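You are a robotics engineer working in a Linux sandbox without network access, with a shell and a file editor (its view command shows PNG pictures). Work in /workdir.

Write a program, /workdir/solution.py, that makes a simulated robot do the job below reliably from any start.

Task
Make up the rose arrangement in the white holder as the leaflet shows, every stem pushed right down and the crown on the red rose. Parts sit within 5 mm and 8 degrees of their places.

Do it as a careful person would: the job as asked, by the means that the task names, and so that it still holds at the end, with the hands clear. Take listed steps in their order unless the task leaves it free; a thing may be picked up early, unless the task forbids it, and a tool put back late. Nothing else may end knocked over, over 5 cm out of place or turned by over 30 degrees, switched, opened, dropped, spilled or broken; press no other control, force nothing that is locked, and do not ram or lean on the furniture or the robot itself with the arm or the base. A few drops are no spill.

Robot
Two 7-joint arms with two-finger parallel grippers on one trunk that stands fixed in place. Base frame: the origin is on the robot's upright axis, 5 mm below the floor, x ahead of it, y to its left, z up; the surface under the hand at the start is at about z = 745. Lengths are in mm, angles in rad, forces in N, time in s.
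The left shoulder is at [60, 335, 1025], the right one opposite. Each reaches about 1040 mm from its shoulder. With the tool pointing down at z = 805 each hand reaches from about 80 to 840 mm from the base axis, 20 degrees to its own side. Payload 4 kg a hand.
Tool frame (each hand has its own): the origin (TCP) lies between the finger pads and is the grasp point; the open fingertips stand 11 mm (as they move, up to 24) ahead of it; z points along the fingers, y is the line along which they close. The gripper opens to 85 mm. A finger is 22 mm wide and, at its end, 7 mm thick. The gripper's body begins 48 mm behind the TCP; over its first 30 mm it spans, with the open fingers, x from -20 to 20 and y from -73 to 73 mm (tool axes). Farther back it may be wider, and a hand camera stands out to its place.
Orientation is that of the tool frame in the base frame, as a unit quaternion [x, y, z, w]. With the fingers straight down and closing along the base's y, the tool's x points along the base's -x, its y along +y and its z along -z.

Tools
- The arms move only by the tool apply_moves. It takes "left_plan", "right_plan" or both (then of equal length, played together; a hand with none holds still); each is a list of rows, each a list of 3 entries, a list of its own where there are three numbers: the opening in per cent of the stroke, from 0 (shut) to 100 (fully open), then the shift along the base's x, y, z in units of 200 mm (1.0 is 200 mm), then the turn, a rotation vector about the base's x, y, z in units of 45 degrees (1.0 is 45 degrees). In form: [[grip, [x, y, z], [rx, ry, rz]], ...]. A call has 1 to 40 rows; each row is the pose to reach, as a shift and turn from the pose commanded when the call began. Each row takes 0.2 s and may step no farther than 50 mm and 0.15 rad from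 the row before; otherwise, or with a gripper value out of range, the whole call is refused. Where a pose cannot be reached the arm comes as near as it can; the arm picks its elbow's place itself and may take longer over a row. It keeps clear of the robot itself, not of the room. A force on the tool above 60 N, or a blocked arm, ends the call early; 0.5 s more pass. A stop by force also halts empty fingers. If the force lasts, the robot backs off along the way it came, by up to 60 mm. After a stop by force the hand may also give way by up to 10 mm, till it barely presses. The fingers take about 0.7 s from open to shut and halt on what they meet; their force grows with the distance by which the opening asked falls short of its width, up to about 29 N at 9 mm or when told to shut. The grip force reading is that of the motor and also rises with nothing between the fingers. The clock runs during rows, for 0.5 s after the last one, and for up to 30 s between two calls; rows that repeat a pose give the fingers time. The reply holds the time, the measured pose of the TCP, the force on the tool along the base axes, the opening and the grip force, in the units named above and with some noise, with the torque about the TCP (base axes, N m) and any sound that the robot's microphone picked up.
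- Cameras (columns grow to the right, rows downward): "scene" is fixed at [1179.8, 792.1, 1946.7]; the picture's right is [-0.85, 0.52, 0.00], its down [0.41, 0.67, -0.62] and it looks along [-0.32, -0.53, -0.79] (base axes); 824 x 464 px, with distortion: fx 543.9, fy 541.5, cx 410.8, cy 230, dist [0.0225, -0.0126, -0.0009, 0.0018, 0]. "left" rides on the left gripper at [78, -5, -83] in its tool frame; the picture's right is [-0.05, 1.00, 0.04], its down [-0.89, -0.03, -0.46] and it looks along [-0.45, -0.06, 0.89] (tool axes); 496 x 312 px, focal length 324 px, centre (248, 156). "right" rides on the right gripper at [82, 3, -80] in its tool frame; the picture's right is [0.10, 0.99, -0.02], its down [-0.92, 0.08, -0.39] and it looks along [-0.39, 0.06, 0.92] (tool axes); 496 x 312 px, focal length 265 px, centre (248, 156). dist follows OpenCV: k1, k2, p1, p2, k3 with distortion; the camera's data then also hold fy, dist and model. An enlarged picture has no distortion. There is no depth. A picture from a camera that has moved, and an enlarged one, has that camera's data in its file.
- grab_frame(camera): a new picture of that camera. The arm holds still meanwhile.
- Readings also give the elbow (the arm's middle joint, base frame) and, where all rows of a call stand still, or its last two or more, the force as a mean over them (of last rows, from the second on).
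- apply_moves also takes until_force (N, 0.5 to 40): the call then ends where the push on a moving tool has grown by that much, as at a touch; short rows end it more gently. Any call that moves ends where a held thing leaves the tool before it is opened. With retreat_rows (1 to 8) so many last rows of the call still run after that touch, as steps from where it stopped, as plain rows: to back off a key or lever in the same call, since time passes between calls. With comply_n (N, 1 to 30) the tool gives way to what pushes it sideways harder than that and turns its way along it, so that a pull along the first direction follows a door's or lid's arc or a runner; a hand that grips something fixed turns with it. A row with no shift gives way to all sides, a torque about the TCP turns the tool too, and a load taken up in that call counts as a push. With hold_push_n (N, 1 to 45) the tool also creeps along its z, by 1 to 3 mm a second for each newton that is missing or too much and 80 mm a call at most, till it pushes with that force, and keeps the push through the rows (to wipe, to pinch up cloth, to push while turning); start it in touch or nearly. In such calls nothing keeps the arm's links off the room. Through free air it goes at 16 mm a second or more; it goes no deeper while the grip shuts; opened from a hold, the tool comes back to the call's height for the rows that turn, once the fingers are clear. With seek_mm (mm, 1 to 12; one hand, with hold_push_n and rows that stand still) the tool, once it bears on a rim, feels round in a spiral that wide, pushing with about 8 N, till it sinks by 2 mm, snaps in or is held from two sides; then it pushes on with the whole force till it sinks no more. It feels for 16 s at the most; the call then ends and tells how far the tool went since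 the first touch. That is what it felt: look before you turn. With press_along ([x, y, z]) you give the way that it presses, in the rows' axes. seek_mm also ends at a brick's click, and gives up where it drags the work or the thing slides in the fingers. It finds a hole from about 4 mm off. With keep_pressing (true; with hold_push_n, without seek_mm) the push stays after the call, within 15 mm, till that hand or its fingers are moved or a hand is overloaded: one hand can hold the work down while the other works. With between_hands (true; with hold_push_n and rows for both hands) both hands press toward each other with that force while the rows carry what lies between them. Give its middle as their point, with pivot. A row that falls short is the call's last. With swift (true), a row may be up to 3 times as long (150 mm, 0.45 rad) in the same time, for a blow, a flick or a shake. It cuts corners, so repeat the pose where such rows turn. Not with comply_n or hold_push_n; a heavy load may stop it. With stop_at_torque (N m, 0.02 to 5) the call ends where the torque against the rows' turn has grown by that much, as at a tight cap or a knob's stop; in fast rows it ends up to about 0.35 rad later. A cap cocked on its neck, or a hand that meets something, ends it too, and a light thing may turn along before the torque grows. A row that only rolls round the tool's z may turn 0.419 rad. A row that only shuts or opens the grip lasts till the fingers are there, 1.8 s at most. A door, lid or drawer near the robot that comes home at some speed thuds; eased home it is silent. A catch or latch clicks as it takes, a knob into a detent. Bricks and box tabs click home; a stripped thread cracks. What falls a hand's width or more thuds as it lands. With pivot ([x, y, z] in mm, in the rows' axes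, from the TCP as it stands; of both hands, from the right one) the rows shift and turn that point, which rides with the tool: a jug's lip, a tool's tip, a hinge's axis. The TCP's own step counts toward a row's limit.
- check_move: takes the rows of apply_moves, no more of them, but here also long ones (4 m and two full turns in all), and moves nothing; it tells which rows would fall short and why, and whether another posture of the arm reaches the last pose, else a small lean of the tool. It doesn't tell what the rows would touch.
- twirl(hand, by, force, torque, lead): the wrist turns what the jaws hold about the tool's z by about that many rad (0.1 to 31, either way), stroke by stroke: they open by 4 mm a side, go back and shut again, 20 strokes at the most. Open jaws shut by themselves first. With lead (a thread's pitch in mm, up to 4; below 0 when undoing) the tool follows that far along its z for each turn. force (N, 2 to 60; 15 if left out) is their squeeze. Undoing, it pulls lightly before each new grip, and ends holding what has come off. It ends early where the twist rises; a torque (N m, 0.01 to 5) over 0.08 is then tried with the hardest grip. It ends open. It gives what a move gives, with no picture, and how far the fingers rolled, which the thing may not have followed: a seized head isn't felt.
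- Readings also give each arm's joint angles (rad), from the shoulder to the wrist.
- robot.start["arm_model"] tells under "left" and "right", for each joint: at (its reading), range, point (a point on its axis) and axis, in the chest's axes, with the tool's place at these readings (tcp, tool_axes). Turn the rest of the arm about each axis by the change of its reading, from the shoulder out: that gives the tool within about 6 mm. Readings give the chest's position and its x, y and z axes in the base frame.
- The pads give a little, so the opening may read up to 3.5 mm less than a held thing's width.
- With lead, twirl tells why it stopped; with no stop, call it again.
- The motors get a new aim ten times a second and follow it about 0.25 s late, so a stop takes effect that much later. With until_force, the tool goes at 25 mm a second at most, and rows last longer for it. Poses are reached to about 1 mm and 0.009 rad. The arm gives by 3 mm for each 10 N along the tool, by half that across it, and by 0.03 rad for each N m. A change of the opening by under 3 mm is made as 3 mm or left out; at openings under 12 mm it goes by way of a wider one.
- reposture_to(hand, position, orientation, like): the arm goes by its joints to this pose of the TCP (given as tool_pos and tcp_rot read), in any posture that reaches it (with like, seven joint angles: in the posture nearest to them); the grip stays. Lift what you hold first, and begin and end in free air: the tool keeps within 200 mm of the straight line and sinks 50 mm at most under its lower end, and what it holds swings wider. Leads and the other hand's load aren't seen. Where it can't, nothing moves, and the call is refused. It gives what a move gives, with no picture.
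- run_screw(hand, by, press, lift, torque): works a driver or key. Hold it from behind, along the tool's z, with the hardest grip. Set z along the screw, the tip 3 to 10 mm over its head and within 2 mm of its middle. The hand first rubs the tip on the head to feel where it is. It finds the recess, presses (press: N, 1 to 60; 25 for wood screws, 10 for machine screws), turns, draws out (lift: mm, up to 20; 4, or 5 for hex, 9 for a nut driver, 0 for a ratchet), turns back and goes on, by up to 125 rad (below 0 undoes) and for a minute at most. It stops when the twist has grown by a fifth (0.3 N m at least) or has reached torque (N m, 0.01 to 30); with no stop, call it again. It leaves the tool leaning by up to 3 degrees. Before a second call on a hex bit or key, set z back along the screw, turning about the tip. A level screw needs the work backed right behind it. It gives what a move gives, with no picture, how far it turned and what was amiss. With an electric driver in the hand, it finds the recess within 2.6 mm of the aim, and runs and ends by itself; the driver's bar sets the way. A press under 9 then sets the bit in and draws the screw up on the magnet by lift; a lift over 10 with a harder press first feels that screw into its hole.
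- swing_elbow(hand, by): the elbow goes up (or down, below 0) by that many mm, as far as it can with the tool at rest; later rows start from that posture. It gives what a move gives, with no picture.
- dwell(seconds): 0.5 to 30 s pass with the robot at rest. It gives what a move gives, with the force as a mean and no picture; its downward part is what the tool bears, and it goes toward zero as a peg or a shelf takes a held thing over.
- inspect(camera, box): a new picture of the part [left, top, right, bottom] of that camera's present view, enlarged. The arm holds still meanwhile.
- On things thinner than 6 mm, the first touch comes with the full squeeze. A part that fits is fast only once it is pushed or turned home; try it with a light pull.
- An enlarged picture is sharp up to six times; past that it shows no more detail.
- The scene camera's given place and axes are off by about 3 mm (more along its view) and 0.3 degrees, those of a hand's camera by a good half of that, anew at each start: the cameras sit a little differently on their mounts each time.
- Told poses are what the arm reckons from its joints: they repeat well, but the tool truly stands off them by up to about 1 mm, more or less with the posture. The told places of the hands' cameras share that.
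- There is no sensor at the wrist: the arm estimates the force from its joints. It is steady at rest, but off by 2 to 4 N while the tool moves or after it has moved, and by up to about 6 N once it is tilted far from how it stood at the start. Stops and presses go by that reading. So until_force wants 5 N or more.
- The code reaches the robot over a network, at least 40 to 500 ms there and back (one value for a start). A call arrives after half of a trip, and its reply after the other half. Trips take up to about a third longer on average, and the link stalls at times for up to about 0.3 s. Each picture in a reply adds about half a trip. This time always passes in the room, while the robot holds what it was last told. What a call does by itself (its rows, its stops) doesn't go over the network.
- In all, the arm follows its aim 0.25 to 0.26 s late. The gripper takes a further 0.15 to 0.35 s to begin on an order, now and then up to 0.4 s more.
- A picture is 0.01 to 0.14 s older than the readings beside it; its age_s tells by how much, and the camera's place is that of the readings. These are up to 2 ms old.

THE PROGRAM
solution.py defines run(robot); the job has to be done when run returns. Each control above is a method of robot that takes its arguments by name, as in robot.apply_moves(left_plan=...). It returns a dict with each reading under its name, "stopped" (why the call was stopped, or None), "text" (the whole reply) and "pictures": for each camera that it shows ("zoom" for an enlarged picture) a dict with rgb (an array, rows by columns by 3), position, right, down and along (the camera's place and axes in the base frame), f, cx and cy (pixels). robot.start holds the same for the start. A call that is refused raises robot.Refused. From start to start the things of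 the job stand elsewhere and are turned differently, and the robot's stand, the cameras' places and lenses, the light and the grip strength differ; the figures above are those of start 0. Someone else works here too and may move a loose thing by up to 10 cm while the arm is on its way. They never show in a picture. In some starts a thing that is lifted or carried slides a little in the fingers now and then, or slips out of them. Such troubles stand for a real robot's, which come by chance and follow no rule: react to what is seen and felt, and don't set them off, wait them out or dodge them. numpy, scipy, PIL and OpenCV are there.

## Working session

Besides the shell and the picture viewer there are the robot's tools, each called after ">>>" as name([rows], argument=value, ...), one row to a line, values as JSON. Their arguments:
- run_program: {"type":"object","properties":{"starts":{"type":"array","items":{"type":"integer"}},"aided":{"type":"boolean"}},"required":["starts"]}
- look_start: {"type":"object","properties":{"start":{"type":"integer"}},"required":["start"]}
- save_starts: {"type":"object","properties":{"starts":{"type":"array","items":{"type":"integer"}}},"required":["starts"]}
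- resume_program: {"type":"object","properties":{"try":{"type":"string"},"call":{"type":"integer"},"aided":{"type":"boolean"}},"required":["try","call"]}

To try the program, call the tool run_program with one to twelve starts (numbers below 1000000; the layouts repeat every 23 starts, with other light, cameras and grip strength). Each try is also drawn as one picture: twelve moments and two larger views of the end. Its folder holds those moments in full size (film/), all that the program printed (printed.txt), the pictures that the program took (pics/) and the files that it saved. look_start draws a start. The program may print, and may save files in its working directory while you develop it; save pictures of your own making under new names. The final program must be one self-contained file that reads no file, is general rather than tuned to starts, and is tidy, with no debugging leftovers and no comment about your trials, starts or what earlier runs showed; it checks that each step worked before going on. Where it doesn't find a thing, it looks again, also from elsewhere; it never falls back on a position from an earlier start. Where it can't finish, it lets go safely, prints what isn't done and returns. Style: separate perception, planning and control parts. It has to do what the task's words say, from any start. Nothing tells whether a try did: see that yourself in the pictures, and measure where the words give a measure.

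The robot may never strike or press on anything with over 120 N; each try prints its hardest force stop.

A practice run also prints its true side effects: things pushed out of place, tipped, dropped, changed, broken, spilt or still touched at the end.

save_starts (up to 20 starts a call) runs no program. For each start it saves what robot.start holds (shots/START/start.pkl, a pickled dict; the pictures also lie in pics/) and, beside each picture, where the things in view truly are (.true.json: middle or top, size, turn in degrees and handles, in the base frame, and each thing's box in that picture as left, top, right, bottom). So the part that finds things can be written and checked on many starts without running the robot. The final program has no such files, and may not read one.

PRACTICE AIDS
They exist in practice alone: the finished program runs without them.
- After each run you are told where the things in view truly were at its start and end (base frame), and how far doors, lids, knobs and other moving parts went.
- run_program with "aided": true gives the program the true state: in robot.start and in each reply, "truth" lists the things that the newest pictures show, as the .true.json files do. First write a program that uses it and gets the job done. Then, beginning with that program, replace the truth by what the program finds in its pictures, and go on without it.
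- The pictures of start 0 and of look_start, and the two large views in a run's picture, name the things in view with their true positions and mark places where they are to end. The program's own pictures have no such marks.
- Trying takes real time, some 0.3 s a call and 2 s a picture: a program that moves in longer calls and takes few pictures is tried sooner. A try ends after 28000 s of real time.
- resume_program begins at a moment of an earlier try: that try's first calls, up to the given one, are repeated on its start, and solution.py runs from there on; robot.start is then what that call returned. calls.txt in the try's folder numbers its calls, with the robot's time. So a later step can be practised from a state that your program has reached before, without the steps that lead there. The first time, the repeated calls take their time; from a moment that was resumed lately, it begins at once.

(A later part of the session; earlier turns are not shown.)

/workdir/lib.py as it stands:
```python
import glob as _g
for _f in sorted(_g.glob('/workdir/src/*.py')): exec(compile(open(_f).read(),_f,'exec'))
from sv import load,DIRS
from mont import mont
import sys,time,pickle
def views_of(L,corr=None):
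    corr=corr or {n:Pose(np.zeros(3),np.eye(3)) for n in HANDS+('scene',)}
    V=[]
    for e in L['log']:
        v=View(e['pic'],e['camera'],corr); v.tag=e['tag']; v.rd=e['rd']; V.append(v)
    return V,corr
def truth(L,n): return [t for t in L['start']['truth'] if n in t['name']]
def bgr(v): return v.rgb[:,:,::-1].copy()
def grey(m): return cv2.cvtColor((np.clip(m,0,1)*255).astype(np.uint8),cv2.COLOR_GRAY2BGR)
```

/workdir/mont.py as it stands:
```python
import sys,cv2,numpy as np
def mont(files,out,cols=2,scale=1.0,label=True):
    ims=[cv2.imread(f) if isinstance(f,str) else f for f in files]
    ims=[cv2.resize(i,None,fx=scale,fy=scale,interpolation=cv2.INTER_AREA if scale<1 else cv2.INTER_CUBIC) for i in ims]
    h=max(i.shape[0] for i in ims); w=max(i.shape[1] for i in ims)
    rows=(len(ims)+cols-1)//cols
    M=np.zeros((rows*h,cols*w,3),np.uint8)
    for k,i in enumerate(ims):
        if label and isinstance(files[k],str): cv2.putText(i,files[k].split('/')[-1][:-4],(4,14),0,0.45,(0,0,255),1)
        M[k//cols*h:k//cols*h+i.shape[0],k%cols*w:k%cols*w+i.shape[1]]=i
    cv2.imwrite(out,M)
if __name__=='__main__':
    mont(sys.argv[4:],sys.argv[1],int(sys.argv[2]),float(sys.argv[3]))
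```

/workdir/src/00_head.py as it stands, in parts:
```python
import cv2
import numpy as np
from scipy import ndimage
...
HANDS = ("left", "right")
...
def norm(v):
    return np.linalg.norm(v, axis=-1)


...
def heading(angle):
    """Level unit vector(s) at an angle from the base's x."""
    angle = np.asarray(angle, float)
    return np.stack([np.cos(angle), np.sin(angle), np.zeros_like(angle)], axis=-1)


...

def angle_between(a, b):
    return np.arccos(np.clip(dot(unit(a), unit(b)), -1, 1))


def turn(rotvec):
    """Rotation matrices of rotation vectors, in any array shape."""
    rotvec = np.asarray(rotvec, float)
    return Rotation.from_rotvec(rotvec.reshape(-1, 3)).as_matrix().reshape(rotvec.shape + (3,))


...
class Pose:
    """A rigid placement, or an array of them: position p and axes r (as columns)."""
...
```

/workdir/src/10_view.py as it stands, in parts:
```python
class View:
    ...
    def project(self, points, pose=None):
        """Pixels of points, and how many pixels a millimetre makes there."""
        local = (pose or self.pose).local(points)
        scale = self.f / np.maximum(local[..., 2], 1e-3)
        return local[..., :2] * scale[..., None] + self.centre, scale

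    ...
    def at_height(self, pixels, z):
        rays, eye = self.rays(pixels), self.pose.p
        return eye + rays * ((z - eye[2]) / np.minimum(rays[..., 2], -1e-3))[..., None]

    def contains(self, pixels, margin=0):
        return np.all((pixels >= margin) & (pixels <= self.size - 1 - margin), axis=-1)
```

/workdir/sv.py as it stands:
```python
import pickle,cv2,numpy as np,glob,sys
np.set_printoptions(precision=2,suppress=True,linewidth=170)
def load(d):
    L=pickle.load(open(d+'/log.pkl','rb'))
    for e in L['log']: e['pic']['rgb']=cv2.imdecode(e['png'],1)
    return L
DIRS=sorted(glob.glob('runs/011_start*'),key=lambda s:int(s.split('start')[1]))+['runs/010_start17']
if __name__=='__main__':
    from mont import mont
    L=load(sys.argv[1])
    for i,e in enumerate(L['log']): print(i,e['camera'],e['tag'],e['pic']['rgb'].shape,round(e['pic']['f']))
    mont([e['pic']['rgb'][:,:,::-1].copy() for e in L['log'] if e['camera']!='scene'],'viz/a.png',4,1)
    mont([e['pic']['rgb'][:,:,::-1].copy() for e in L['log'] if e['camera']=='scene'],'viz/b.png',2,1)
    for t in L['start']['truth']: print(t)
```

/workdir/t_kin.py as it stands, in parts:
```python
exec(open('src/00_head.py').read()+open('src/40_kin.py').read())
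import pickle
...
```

View /workdir/viz/a.png

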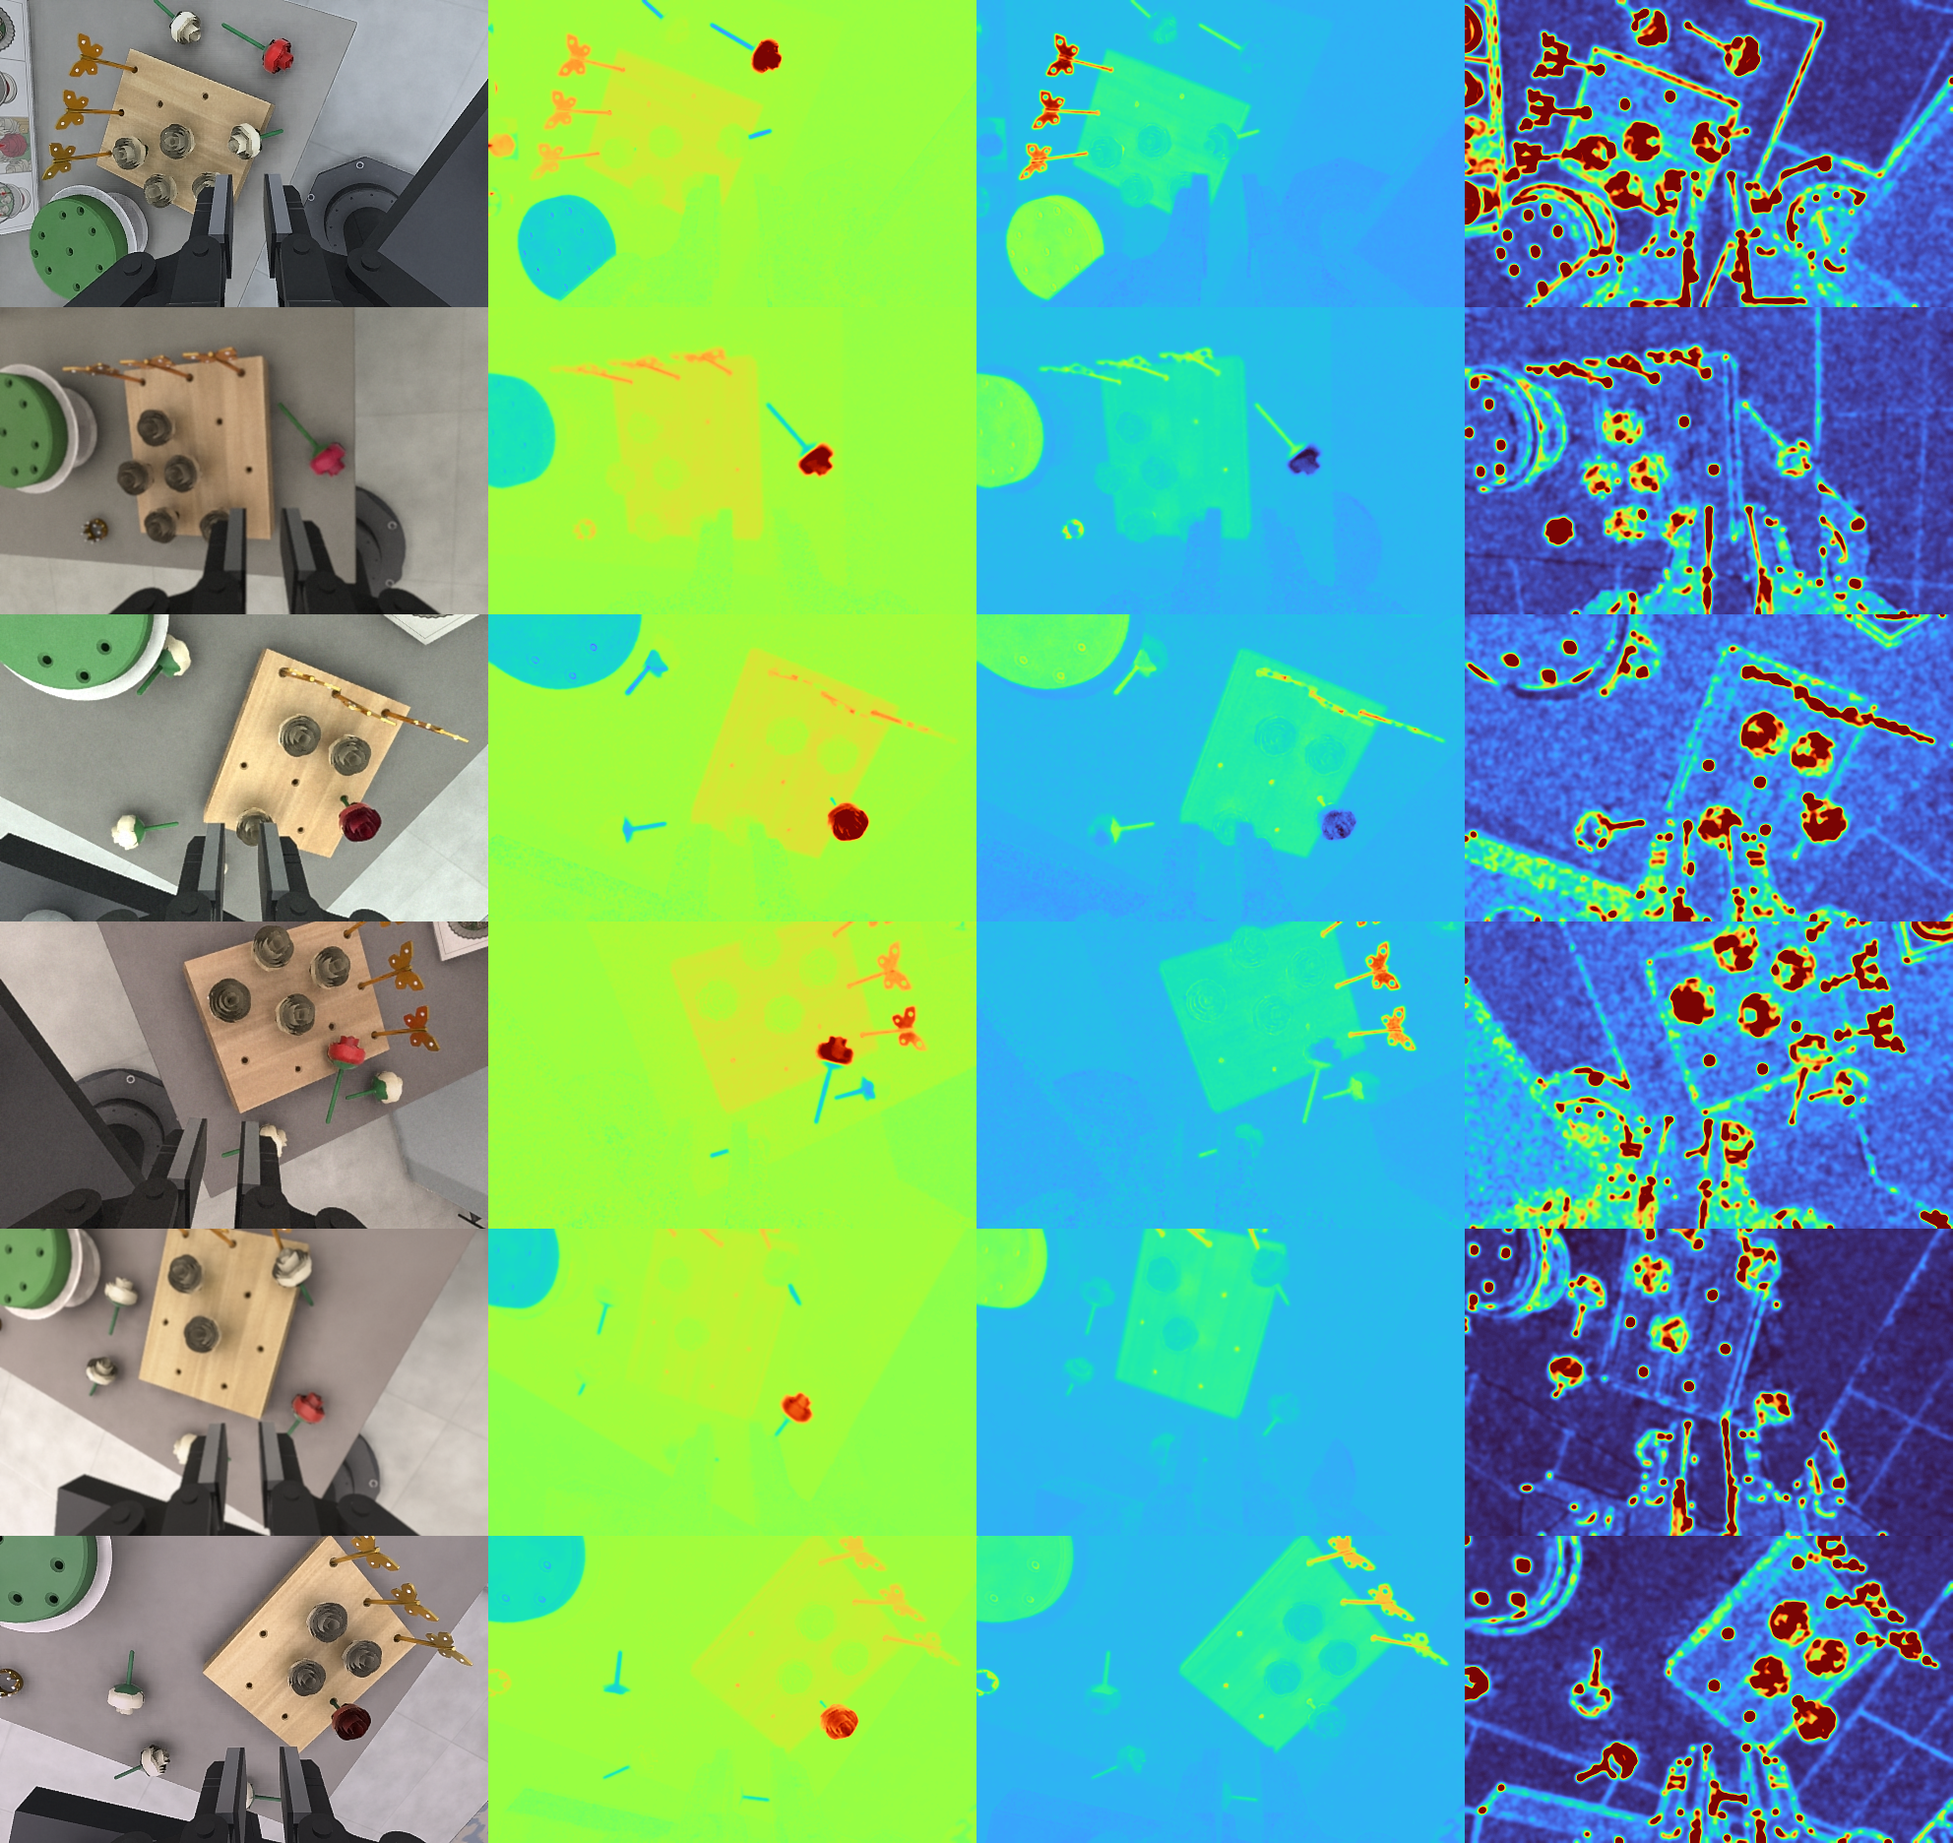

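```bash
cd /workdir && python3 - <<'EOF'
s=open('src/00_head.py').read()
s=s.replace("import cv2\n","from functools import cached_property\n\nimport cv2\n")
s=s.replace('''def angle_between''','''def ramp(value, low, high):
    """0 at low, rising evenly to 1 at high."""
    return np.clip((value - low) / (high - low), 0, 1)


def angle_between''')
open('src/00_head.py','w').write(s)
s=open('src/10_view.py').read()
s+='''
    @cached_property
    def tones(self):
        """Log brightness, and log ratios of red to green and of green to blue with the colour cast taken out."""
        logs = np.log(cv2.GaussianBlur(self.rgb.astype(np.float32), (0, 0), 0.7) + 12)
        light, reddish, yellowish = logs[..., 1], logs[..., 0] - logs[..., 1], logs[..., 1] - logs[..., 2]
        for limit in (0.3, 0.12):
            grey = (np.hypot(reddish, yellowish) < limit) & (light > 4) & (self.rgb.max(axis=2) < 248)
            if grey.mean() > 0.02:
                reddish, yellowish = reddish - np.median(reddish[grey]), yellowish - np.median(yellowish[grey])
        return light, reddish, yellowish

    @cached_property
    def green(self):
        return ramp(-self.tones[1], 0.08, 0.22) * ramp(self.tones[2], -0.15, 0)
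'''
open('src/10_view.py','w').write(s)
EOF
cat > t.py <<'EOF'
from lib import *
ang=np.radians([0]+[60*k for k in range(6)]+[90,210,330]); rad=np.array([0]+[52.2]*6+[64.3]*3)
def holes(c,yaw,s,r=rad): return c+s*r[:,None]*heading(ang+yaw)
def dark_spots(view,around,scale,lo=.5,hi=.7):
    size=int(14*scale)|1
    level=cv2.GaussianBlur(view.rgb[...,1].astype(np.float32),(0,0),0.6)+1
    ground=cv2.morphologyEx(cv2.blur(level,(3,3)),cv2.MORPH_CLOSE,np.ones((size,size)))
    depth=ramp(level/ground,hi,lo)
    n,labels,stats,_=cv2.connectedComponentsWithStats((depth>0).astype(np.uint8))
    out=[]
    for k in range(1,n):
        x,y,w,h,area=stats[k]
        if not 5*scale<max(w,h)<13*scale+2 or area<.5*w*h: continue
        wt=depth[y:y+h,x:x+w]*(labels[y:y+h,x:x+w]==k)
        c=np.array(ndimage.center_of_mass(wt))[::-1]+[x,y]
        ring=c+6.5*scale*heading(np.arange(12)*np.pi/6)[:,:2]
        if not view.contains(ring).all() or around[ring[:,1].round().astype(int),ring[:,0].round().astype(int)].mean()<.85: continue
        if wt.sum()>12*scale**2: out.append(c)
    return np.array(out).reshape(-1,2)
names=HANDS+('scene',)
for d in DIRS:
    L=load(d); V,corr=views_of(L); ho=truth(L,'holder')[0]; H=np.array([*ho['centre'][:2],ho['foot_top_z'][1]-2.5]); yaw=np.radians(ho['yaw']); s=ho['size'][0]/180
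    obs=[]
    for i,v in enumerate(V):
        px,sc=v.project(H)
        if sc<1.2 or not v.contains(px): continue
        sp=dark_spots(v,v.green,sc)
        if len(sp)<4: continue
        P=v.at_height(sp,H[2]); M=holes(H,yaw,s); D=P[:,None]-M; off=D.reshape(-1,3); off=off[norm(off)<30]
        o=off[np.argmax([(norm(D-o).min(axis=1)<4).sum() for o in off])]; dd=norm(D-o); ok=dd.min(axis=1)<4
        obs.append((v,sp[ok],dd.argmin(axis=1)[ok],i))
    def res(p,full=False):
        for k,n in enumerate(names): corr[n]=Pose(p[5+6*k:8+6*k],turn(p[8+6*k:11+6*k]/1000))
        M=holes(p[:3],p[3],p[4]); out=[]
        for v,sp,ix,_ in obs:
            px,sc=v.project(M[ix]); out.append((px-sp)/sc[:,None])
        if full: return out
        out=[np.r_[((o-o.mean(axis=0))/.1).ravel(),o.mean(axis=0)/.4] for o in out]
        return np.concatenate(out+[p[5:23]/np.array([2,2,2,3,3,3]*2+[3,3,6,5,5,5])])
    r=least_squares(res,np.r_[H,yaw,s,np.zeros(18)]); p=r.x; R=res(p,True)
    print(d,'dH',p[:3]-H,'dyaw %.1f ds %.3f'%(np.degrees(p[3]-yaw),p[4]-s),p[5:11].round(1),p[11:17].round(1),p[17:].round(1))
    print('    ',' '.join('%d:%d(%.1f,%.1f|%.2f)'%(o[3],len(o[1]),*x.mean(axis=0),(x-x.mean(axis=0)).std()) for o,x in zip(obs,R)))
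EOF
python3 t.py
```

```text
runs/011_start0 dH [-0.67 -0.21  0.75] dyaw 0.2 ds 0.012 [ 1.2  1.2  0.6  4.9  4.4 -0.3] [ 3.3 -0.7  2.1 -0.   3.7  2.4] [ 1.7 -2.  -2.5  2.9  2.  -1.9]
     1:10(0.2,0.6|0.07) 3:10(-0.2,-0.2|0.08) 4:10(0.3,-0.0|0.12) 5:8(-0.2,-0.3|0.08) 7:10(0.3,-0.3|0.07) 9:10(0.1,0.1|0.10) 10:9(-0.1,0.1|0.10) 11:9(-0.2,0.0|0.11) 16:10(0.0,-0.0|0.03)
runs/011_start1 dH [-2.5  -0.38 -0.64] dyaw 0.2 ds 0.016 [ 0.6  1.2  5.1  1.3  4.6 -1.6] [-0.4 -3.4  0.3 -0.9  0.6  3.3] [ 1.1  0.1  3.  -6.3 -0.6  2. ]
     1:10(0.3,0.3|0.10) 3:10(-0.2,-0.3|0.08) 4:8(-0.3,0.2|0.12) 5:9(0.2,-0.1|0.08) 7:10(0.4,-0.1|0.11) 9:9(-0.3,-0.2|0.12) 10:8(-0.6,0.2|0.09) 11:9(0.4,-0.0|0.11) 16:10(0.0,0.0|0.03)
runs/011_start3 dH [-0.5  -0.11  1.36] dyaw -0.3 ds 0.017 [0.4 0.9 4.  0.6 3.1 1. ] [ 1.8 -0.8  1.6 -1.9  2.3 -0.3] [-0.1 -0.6  1.5  1.  -0.7 -1.8]
     1:10(0.4,-0.2|0.06) 3:10(-0.4,0.3|0.06) 4:10(0.1,-0.0|0.05) 5:9(0.1,-0.1|0.05) 7:10(-0.0,0.4|0.06) 9:10(-0.0,0.1|0.08) 10:8(0.1,-0.3|0.06) 11:8(-0.0,-0.1|0.05) 16:10(-0.0,-0.0|0.01)
runs/011_start7 dH [-1.31 -0.75 -1.06] dyaw -0.4 ds 0.014 [ 3.3  0.6  4.4  1.  -4.3  2.5] [-0.9  1.1 -1.7  0.9 -3.3 -0.6] [-1.9  0.6 -3.  -3.9 -6.3 -3.1]
     1:10(0.2,0.2|0.05) 3:10(-0.6,-0.1|0.09) 4:9(0.0,-0.6|0.11) 5:8(0.5,0.5|0.08) 7:8(-0.1,0.8|0.05) 9:8(0.5,-0.7|0.08) 10:8(-0.3,-0.7|0.06) 11:7(-0.2,0.6|0.06) 16:10(-0.0,0.0|0.03)
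runs/011_start8 dH [-0.28  0.57  0.51] dyaw -0.2 ds 0.015 [ 3.4 -0.9  3.3  1.3  2.8  1.3] [-0.3  1.  -1.9  0.7 -2.8  0.7] [-2.5  1.5  6.5 -1.  -0.4 -3.8]
     1:8(0.2,0.3|0.06) 3:9(-0.1,-0.1|0.05) 4:9(-0.1,-0.2|0.08) 5:8(0.0,0.0|0.04) 7:10(0.1,0.4|0.09) 9:10(-0.0,0.0|0.07) 10:9(-0.0,-0.3|0.08) 11:9(0.1,-0.2|0.03) 16:10(-0.0,0.0|0.02)
runs/011_start9 dH [-0.18 -0.43  0.02] dyaw -0.4 ds 0.016 [ 3.3  1.  -0.8  1.6 -1.3  2.1] [-0.  -0.   0.2  1.5 -1.9 -0.6] [ 1.2  1.7  4.2 -5.1 -3.6  0.6]
     1:10(0.0,-0.2|0.07) 3:10(-0.2,0.6|0.08) 4:7(-0.0,-0.1|0.09) 5:7(0.3,-0.2|0.09) 7:10(0.1,0.1|0.04) 9:10(-0.1,0.2|0.10) 10:9(-0.4,0.2|0.07) 11:9(0.4,-0.6|0.12) 16:10(0.0,0.0|0.04)
runs/011_start10 dH [-0.31 -0.17 -0.93] dyaw 0.4 ds 0.015 [ 2.1  0.3  2.  -1.6 -0.2  1.5] [ 0.7 -0.5  1.5 -0.9  6.2 -2.3] [-0.   0.3  2.3 -1.5  4.8 -1.5]
     1:10(1.5,-1.5|0.14) 3:10(-1.2,1.6|0.15) 4:9(-1.4,0.6|0.14) 5:9(1.2,-0.7|0.13) 7:10(-0.1,0.2|0.09) 9:10(-0.6,0.1|0.07) 10:8(0.3,-0.1|0.11) 11:10(0.4,-0.1|0.11) 16:10(-0.0,0.0|0.02)
runs/011_start12 dH [ 0.18 -1.17  0.02] dyaw 0.0 ds 0.013 [ 2.3  1.3  0.1  3.7 -1.7 -1.7] [ 2.1 -0.3  2.1  1.3 -2.6  1.1] [ 0.4  1.2  0.4 -0.1 -2.1 -3.7]
     1:10(0.2,0.1|0.06) 3:10(-0.8,0.1|0.06) 4:10(-0.4,0.5|0.06) 5:10(1.0,-0.8|0.07) 7:10(0.2,-0.5|0.06) 9:10(-0.2,0.6|0.06) 10:9(-0.1,0.1|0.09) 11:9(0.2,-0.2|0.06) 16:10(0.0,0.0|0.03)
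runs/011_start14 dH [-2.2  -0.92  1.57] dyaw 0.1 ds 0.015 [ 3.9 -0.5 -1.4  0.2 -0.  -2.3] [-0.2  0.6  1.5  1.6 -0.3  0.3] [ 0.3 -2.  -2.2  1.6 -3.8  3.2]
     1:10(0.1,0.0|0.07) 3:10(0.1,0.3|0.12) 4:10(-0.0,-0.2|0.09) 5:10(-0.2,-0.1|0.10) 7:10(0.3,0.0|0.08) 9:10(-0.1,-0.3|0.12) 10:8(0.3,0.2|0.11) 11:9(-0.3,0.1|0.10) 16:10(0.0,-0.0|0.05)
runs/011_start16 dH [-0.28  0.   -0.17] dyaw -0.2 ds 0.017 [ 0.1 -0.3  4.1 -1.6 -0.7 -1.6] [ 0.3 -4.  -0.3  2.6  0.4 -0.5] [-0.4 -2.6  2.2 -2.8  0.4  2.9]
     1:9(-0.0,-0.1|0.06) 3:9(0.0,0.2|0.06) 4:8(0.3,-0.2|0.06) 5:9(-0.3,-0.1|0.08) 7:10(-0.1,0.3|0.06) 9:10(0.0,-0.2|0.07) 10:10(0.1,-0.0|0.07) 11:9(-0.1,-0.1|0.06) 16:10(-0.0,-0.0|0.02)
runs/011_start18 dH [-0.28  0.42  1.58] dyaw 0.3 ds 0.015 [ 3.3  0.2  1.4  0.8  5.  -1.1] [ 0.3 -1.3 -0.4 -1.   0.6  4.1] [ 1.5  1.2  3.1  1.9 -4.9 -1. ]
     1:10(-0.0,0.4|0.05) 3:10(0.3,0.0|0.06) 4:9(0.2,-0.4|0.08) 5:8(-0.4,-0.0|0.06) 7:10(-0.2,-0.1|0.05) 9:10(0.2,-0.1|0.06) 10:7(0.7,0.0|0.04) 11:9(-0.7,0.1|0.05) 16:10(0.0,0.0|0.05)
runs/011_start21 dH [-0.29 -0.14 -0.22] dyaw 0.1 ds 0.015 [ 1.  -0.9 -2.3  2.2  0.5 -3.4] [-1.8  0.7  1.3 -0.4 -1.1  2. ] [ 1.2  0.2 -0.9 -1.2  1.2 -0.8]
     1:10(-0.0,0.1|0.06) 3:10(0.0,-0.0|0.07) 4:9(0.1,-0.1|0.09) 5:9(-0.0,-0.0|0.09) 7:10(-0.4,0.1|0.07) 9:10(0.2,0.0|0.09) 10:9(0.3,-0.1|0.08) 11:9(-0.2,-0.0|0.08) 16:10(0.0,0.0|0.02)
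runs/010_start17 dH [ 1.    0.98 -0.51] dyaw 0.2 ds 0.015 [ 2.3 -1.8 -1.1  2.1  1.  -0.9] [ 0.1 -1.3 -1.6  0.7  1.4 -1.4] [-1.9  1.5  4.1  0.6 -1.3  1.2]
     1:10(0.1,0.2|0.06) 3:10(-0.0,-0.2|0.06) 4:10(0.0,-0.0|0.05) 6:10(0.0,0.0|0.05) 8:10(0.1,-0.1|0.06) 9:10(-0.2,-0.0|0.06) 14:10(-0.0,0.0|0.02)
```

```bash
cd /workdir && python3 - <<'EOF'
s=open('t.py').read()
s=s.replace("[52.2]*6+[64.3]*3","[53]*6+[65.3]*3").replace("px,sc=v.project(M[ix]);","px,sc=v.project(M[ix]-{'left':p[23:26],'right':p[26:29],'scene':0}[v.camera]);")
s=s.replace("[3,3,6,5,5,5])]","[3,3,6,5,5,5]),p[23:29]/.7]").replace("np.zeros(18)]","np.zeros(25)]").replace("holes(p[:3],p[3],p[4])","holes(p[:3],p[3],p[4],rad+p[29]*(rad>60))").replace("/.4]","/.25]")
s=s.replace("p[5:11].round(1),p[11:17].round(1),p[17:].round(1)","p[23:].round(1)")
s=s.replace("print('    ',' '.join('%d:%d(%.1f,%.1f|%.2f)'%(o[3],len(o[1]),*x.mean(axis=0),(x-x.mean(axis=0)).std()) for o,x in zip(obs,R)))","print('     ',np.array([norm(x.mean(axis=0)) for x in R]))")
open('t.py','w').write(s)
EOF
python3 t.py
```

```text
runs/011_start0 dH [-0.53 -0.17 -0.09] dyaw 0.2 ds -0.003 [-0.1  0.1  0.1  0.2 -0.1 -0.2 -0. ]
      [0.44 0.31 0.23 0.31 0.21 0.15 0.11 0.14 0.02]
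runs/011_start1 dH [-2.42 -0.    0.01] dyaw 0.2 ds -0.000 [ 0.5  0.2 -0.3 -0.5 -0.1  0.3  0. ]
      [0.31 0.3  0.21 0.18 0.15 0.14 0.29 0.08 0.01]
runs/011_start3 dH [-0.47  0.05  0.84] dyaw -0.3 ds 0.001 [-0.   0.1 -0.2  0.  -0.1  0.3  0. ]
      [0.17 0.32 0.17 0.02 0.24 0.04 0.18 0.11 0.  ]
runs/011_start7 dH [-1.27 -1.02 -0.43] dyaw -0.4 ds -0.003 [ 0.3 -0.7 -0.1 -0.4  0.7  0.   0. ]
      [0.11 0.33 0.45 0.32 0.14 0.31 0.29 0.06 0.01]
runs/011_start8 dH [-0.15  0.56  0.6 ] dyaw -0.2 ds -0.001 [ 0.3 -0.1 -0.1 -0.2 -0.   0.2 -0. ]
      [0.23 0.04 0.1  0.08 0.25 0.06 0.13 0.18 0.02]
runs/011_start9 dH [-0.18 -0.34  0.56] dyaw -0.4 ds -0.000 [ 0.3  0.2  0.3 -0.2 -0.3 -0.3  0. ]
      [0.12 0.33 0.24 0.13 0.15 0.03 0.18 0.31 0.01]
runs/011_start10 dH [-0.49  0.89 -1.23] dyaw 0.4 ds -0.002 [-0.   1.1 -0.1  0.  -1.2  0.1  0. ]
      [1.35 1.17 0.65 0.34 0.24 0.25 0.31 0.16 0.01]
runs/011_start12 dH [ 0.28 -0.36  0.66] dyaw 0.1 ds -0.003 [ 0.2  1.2  0.2 -0.2 -1.2 -0.2 -0. ]
      [0.22 0.29 0.26 0.39 0.26 0.31 0.11 0.1  0.01]
runs/011_start14 dH [-2.22 -0.87  1.1 ] dyaw 0.1 ds -0.000 [-0.1 -0.   0.   0.1  0.  -0.1  0. ]
      [0.1  0.27 0.25 0.12 0.25 0.29 0.29 0.26 0.01]
runs/011_start16 dH [-0.4  -0.1  -0.31] dyaw -0.2 ds 0.001 [-0.1 -0.2 -0.4  0.   0.1  0.3 -0. ]
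      [0.12 0.29 0.17 0.14 0.17 0.1  0.09 0.15 0.02]
runs/011_start18 dH [-0.38  0.2   0.82] dyaw 0.3 ds -0.001 [-0.6 -0.2  0.   0.6  0.1  0.1 -0. ]
      [0.12 0.16 0.13 0.14 0.04 0.05 0.1  0.09 0.01]
runs/011_start21 dH [-0.36 -0.25 -0.14] dyaw 0.1 ds -0.001 [-0.2 -0.2  0.2  0.3  0.1 -0.2  0. ]
      [0.04 0.1  0.02 0.09 0.09 0.08 0.03 0.07 0.01]
runs/010_start17 dH [ 0.68  1.   -0.21] dyaw 0.2 ds -0.001 [-0.  -0.2  0.1 -0.1  0.2  0.   0. ]
      [0.18 0.17 0.01 0.04 0.11 0.12 0.02]
```

```bash
cd /workdir; ls runs runs/008_start5/pics runs/009_start5/pics | grep -v json | tr '\n' ' '
```

```text
runs: 003_start4 004_start4 005_start0 006_start1 007_start5 008_start5 009_start5 010_start17 011_start0 011_start1 011_start10 011_start12 011_start14 011_start16 011_start18 011_start21 011_start3 011_start7 011_start8 011_start9  runs/008_start5/pics: 000_left.png 000_right.png 000_scene.png 014_left.png 016_zoom.png 020_left.png 022_zoom.png 027_zoom.png 039_right.png 044_zoom.png 047_zoom.png 052_right.png 058_right.png 067_right.png 072_right.png 078_right.png 087_right.png 090_zoom.png 094_zoom.png 099_right.png 105_right.png 115_right.png  runs/009_start5/pics: 000_left.png 000_right.png 000_scene.png 012_zoom.png 016_zoom.png 024_zoom.png 026_zoom.png 029_zoom.png 032_zoom.png 035_zoom.png 041_zoom.png 043_zoom.png 047_zoom.png 050_zoom.png 056_zoom.png 058_zoom.png 062_zoom.png 065_zoom.png 083_zoom.png 086_zoom.png 090_right.png 096_right.png 097_zoom.png 
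```

```bash
cd /workdir && python3 - <<'EOF'
from mont import mont
import glob,cv2
fs=sorted(glob.glob('runs/008_start5/pics/*.png'))[3:]+sorted(glob.glob('runs/009_start5/pics/*.png'))[3:]
ims=[]
for f in fs:
    i=cv2.imread(f); k=min(330/i.shape[1],220/i.shape[0]); i=cv2.resize(i,None,fx=k,fy=k,interpolation=cv2.INTER_AREA); cv2.putText(i,f[5:8]+f.split('/')[-1][:-4],(2,12),0,.4,(0,0,255)); ims.append(i)
mont(ims,'viz/a.png',6,1)
EOF
```

```text
(no output)
```

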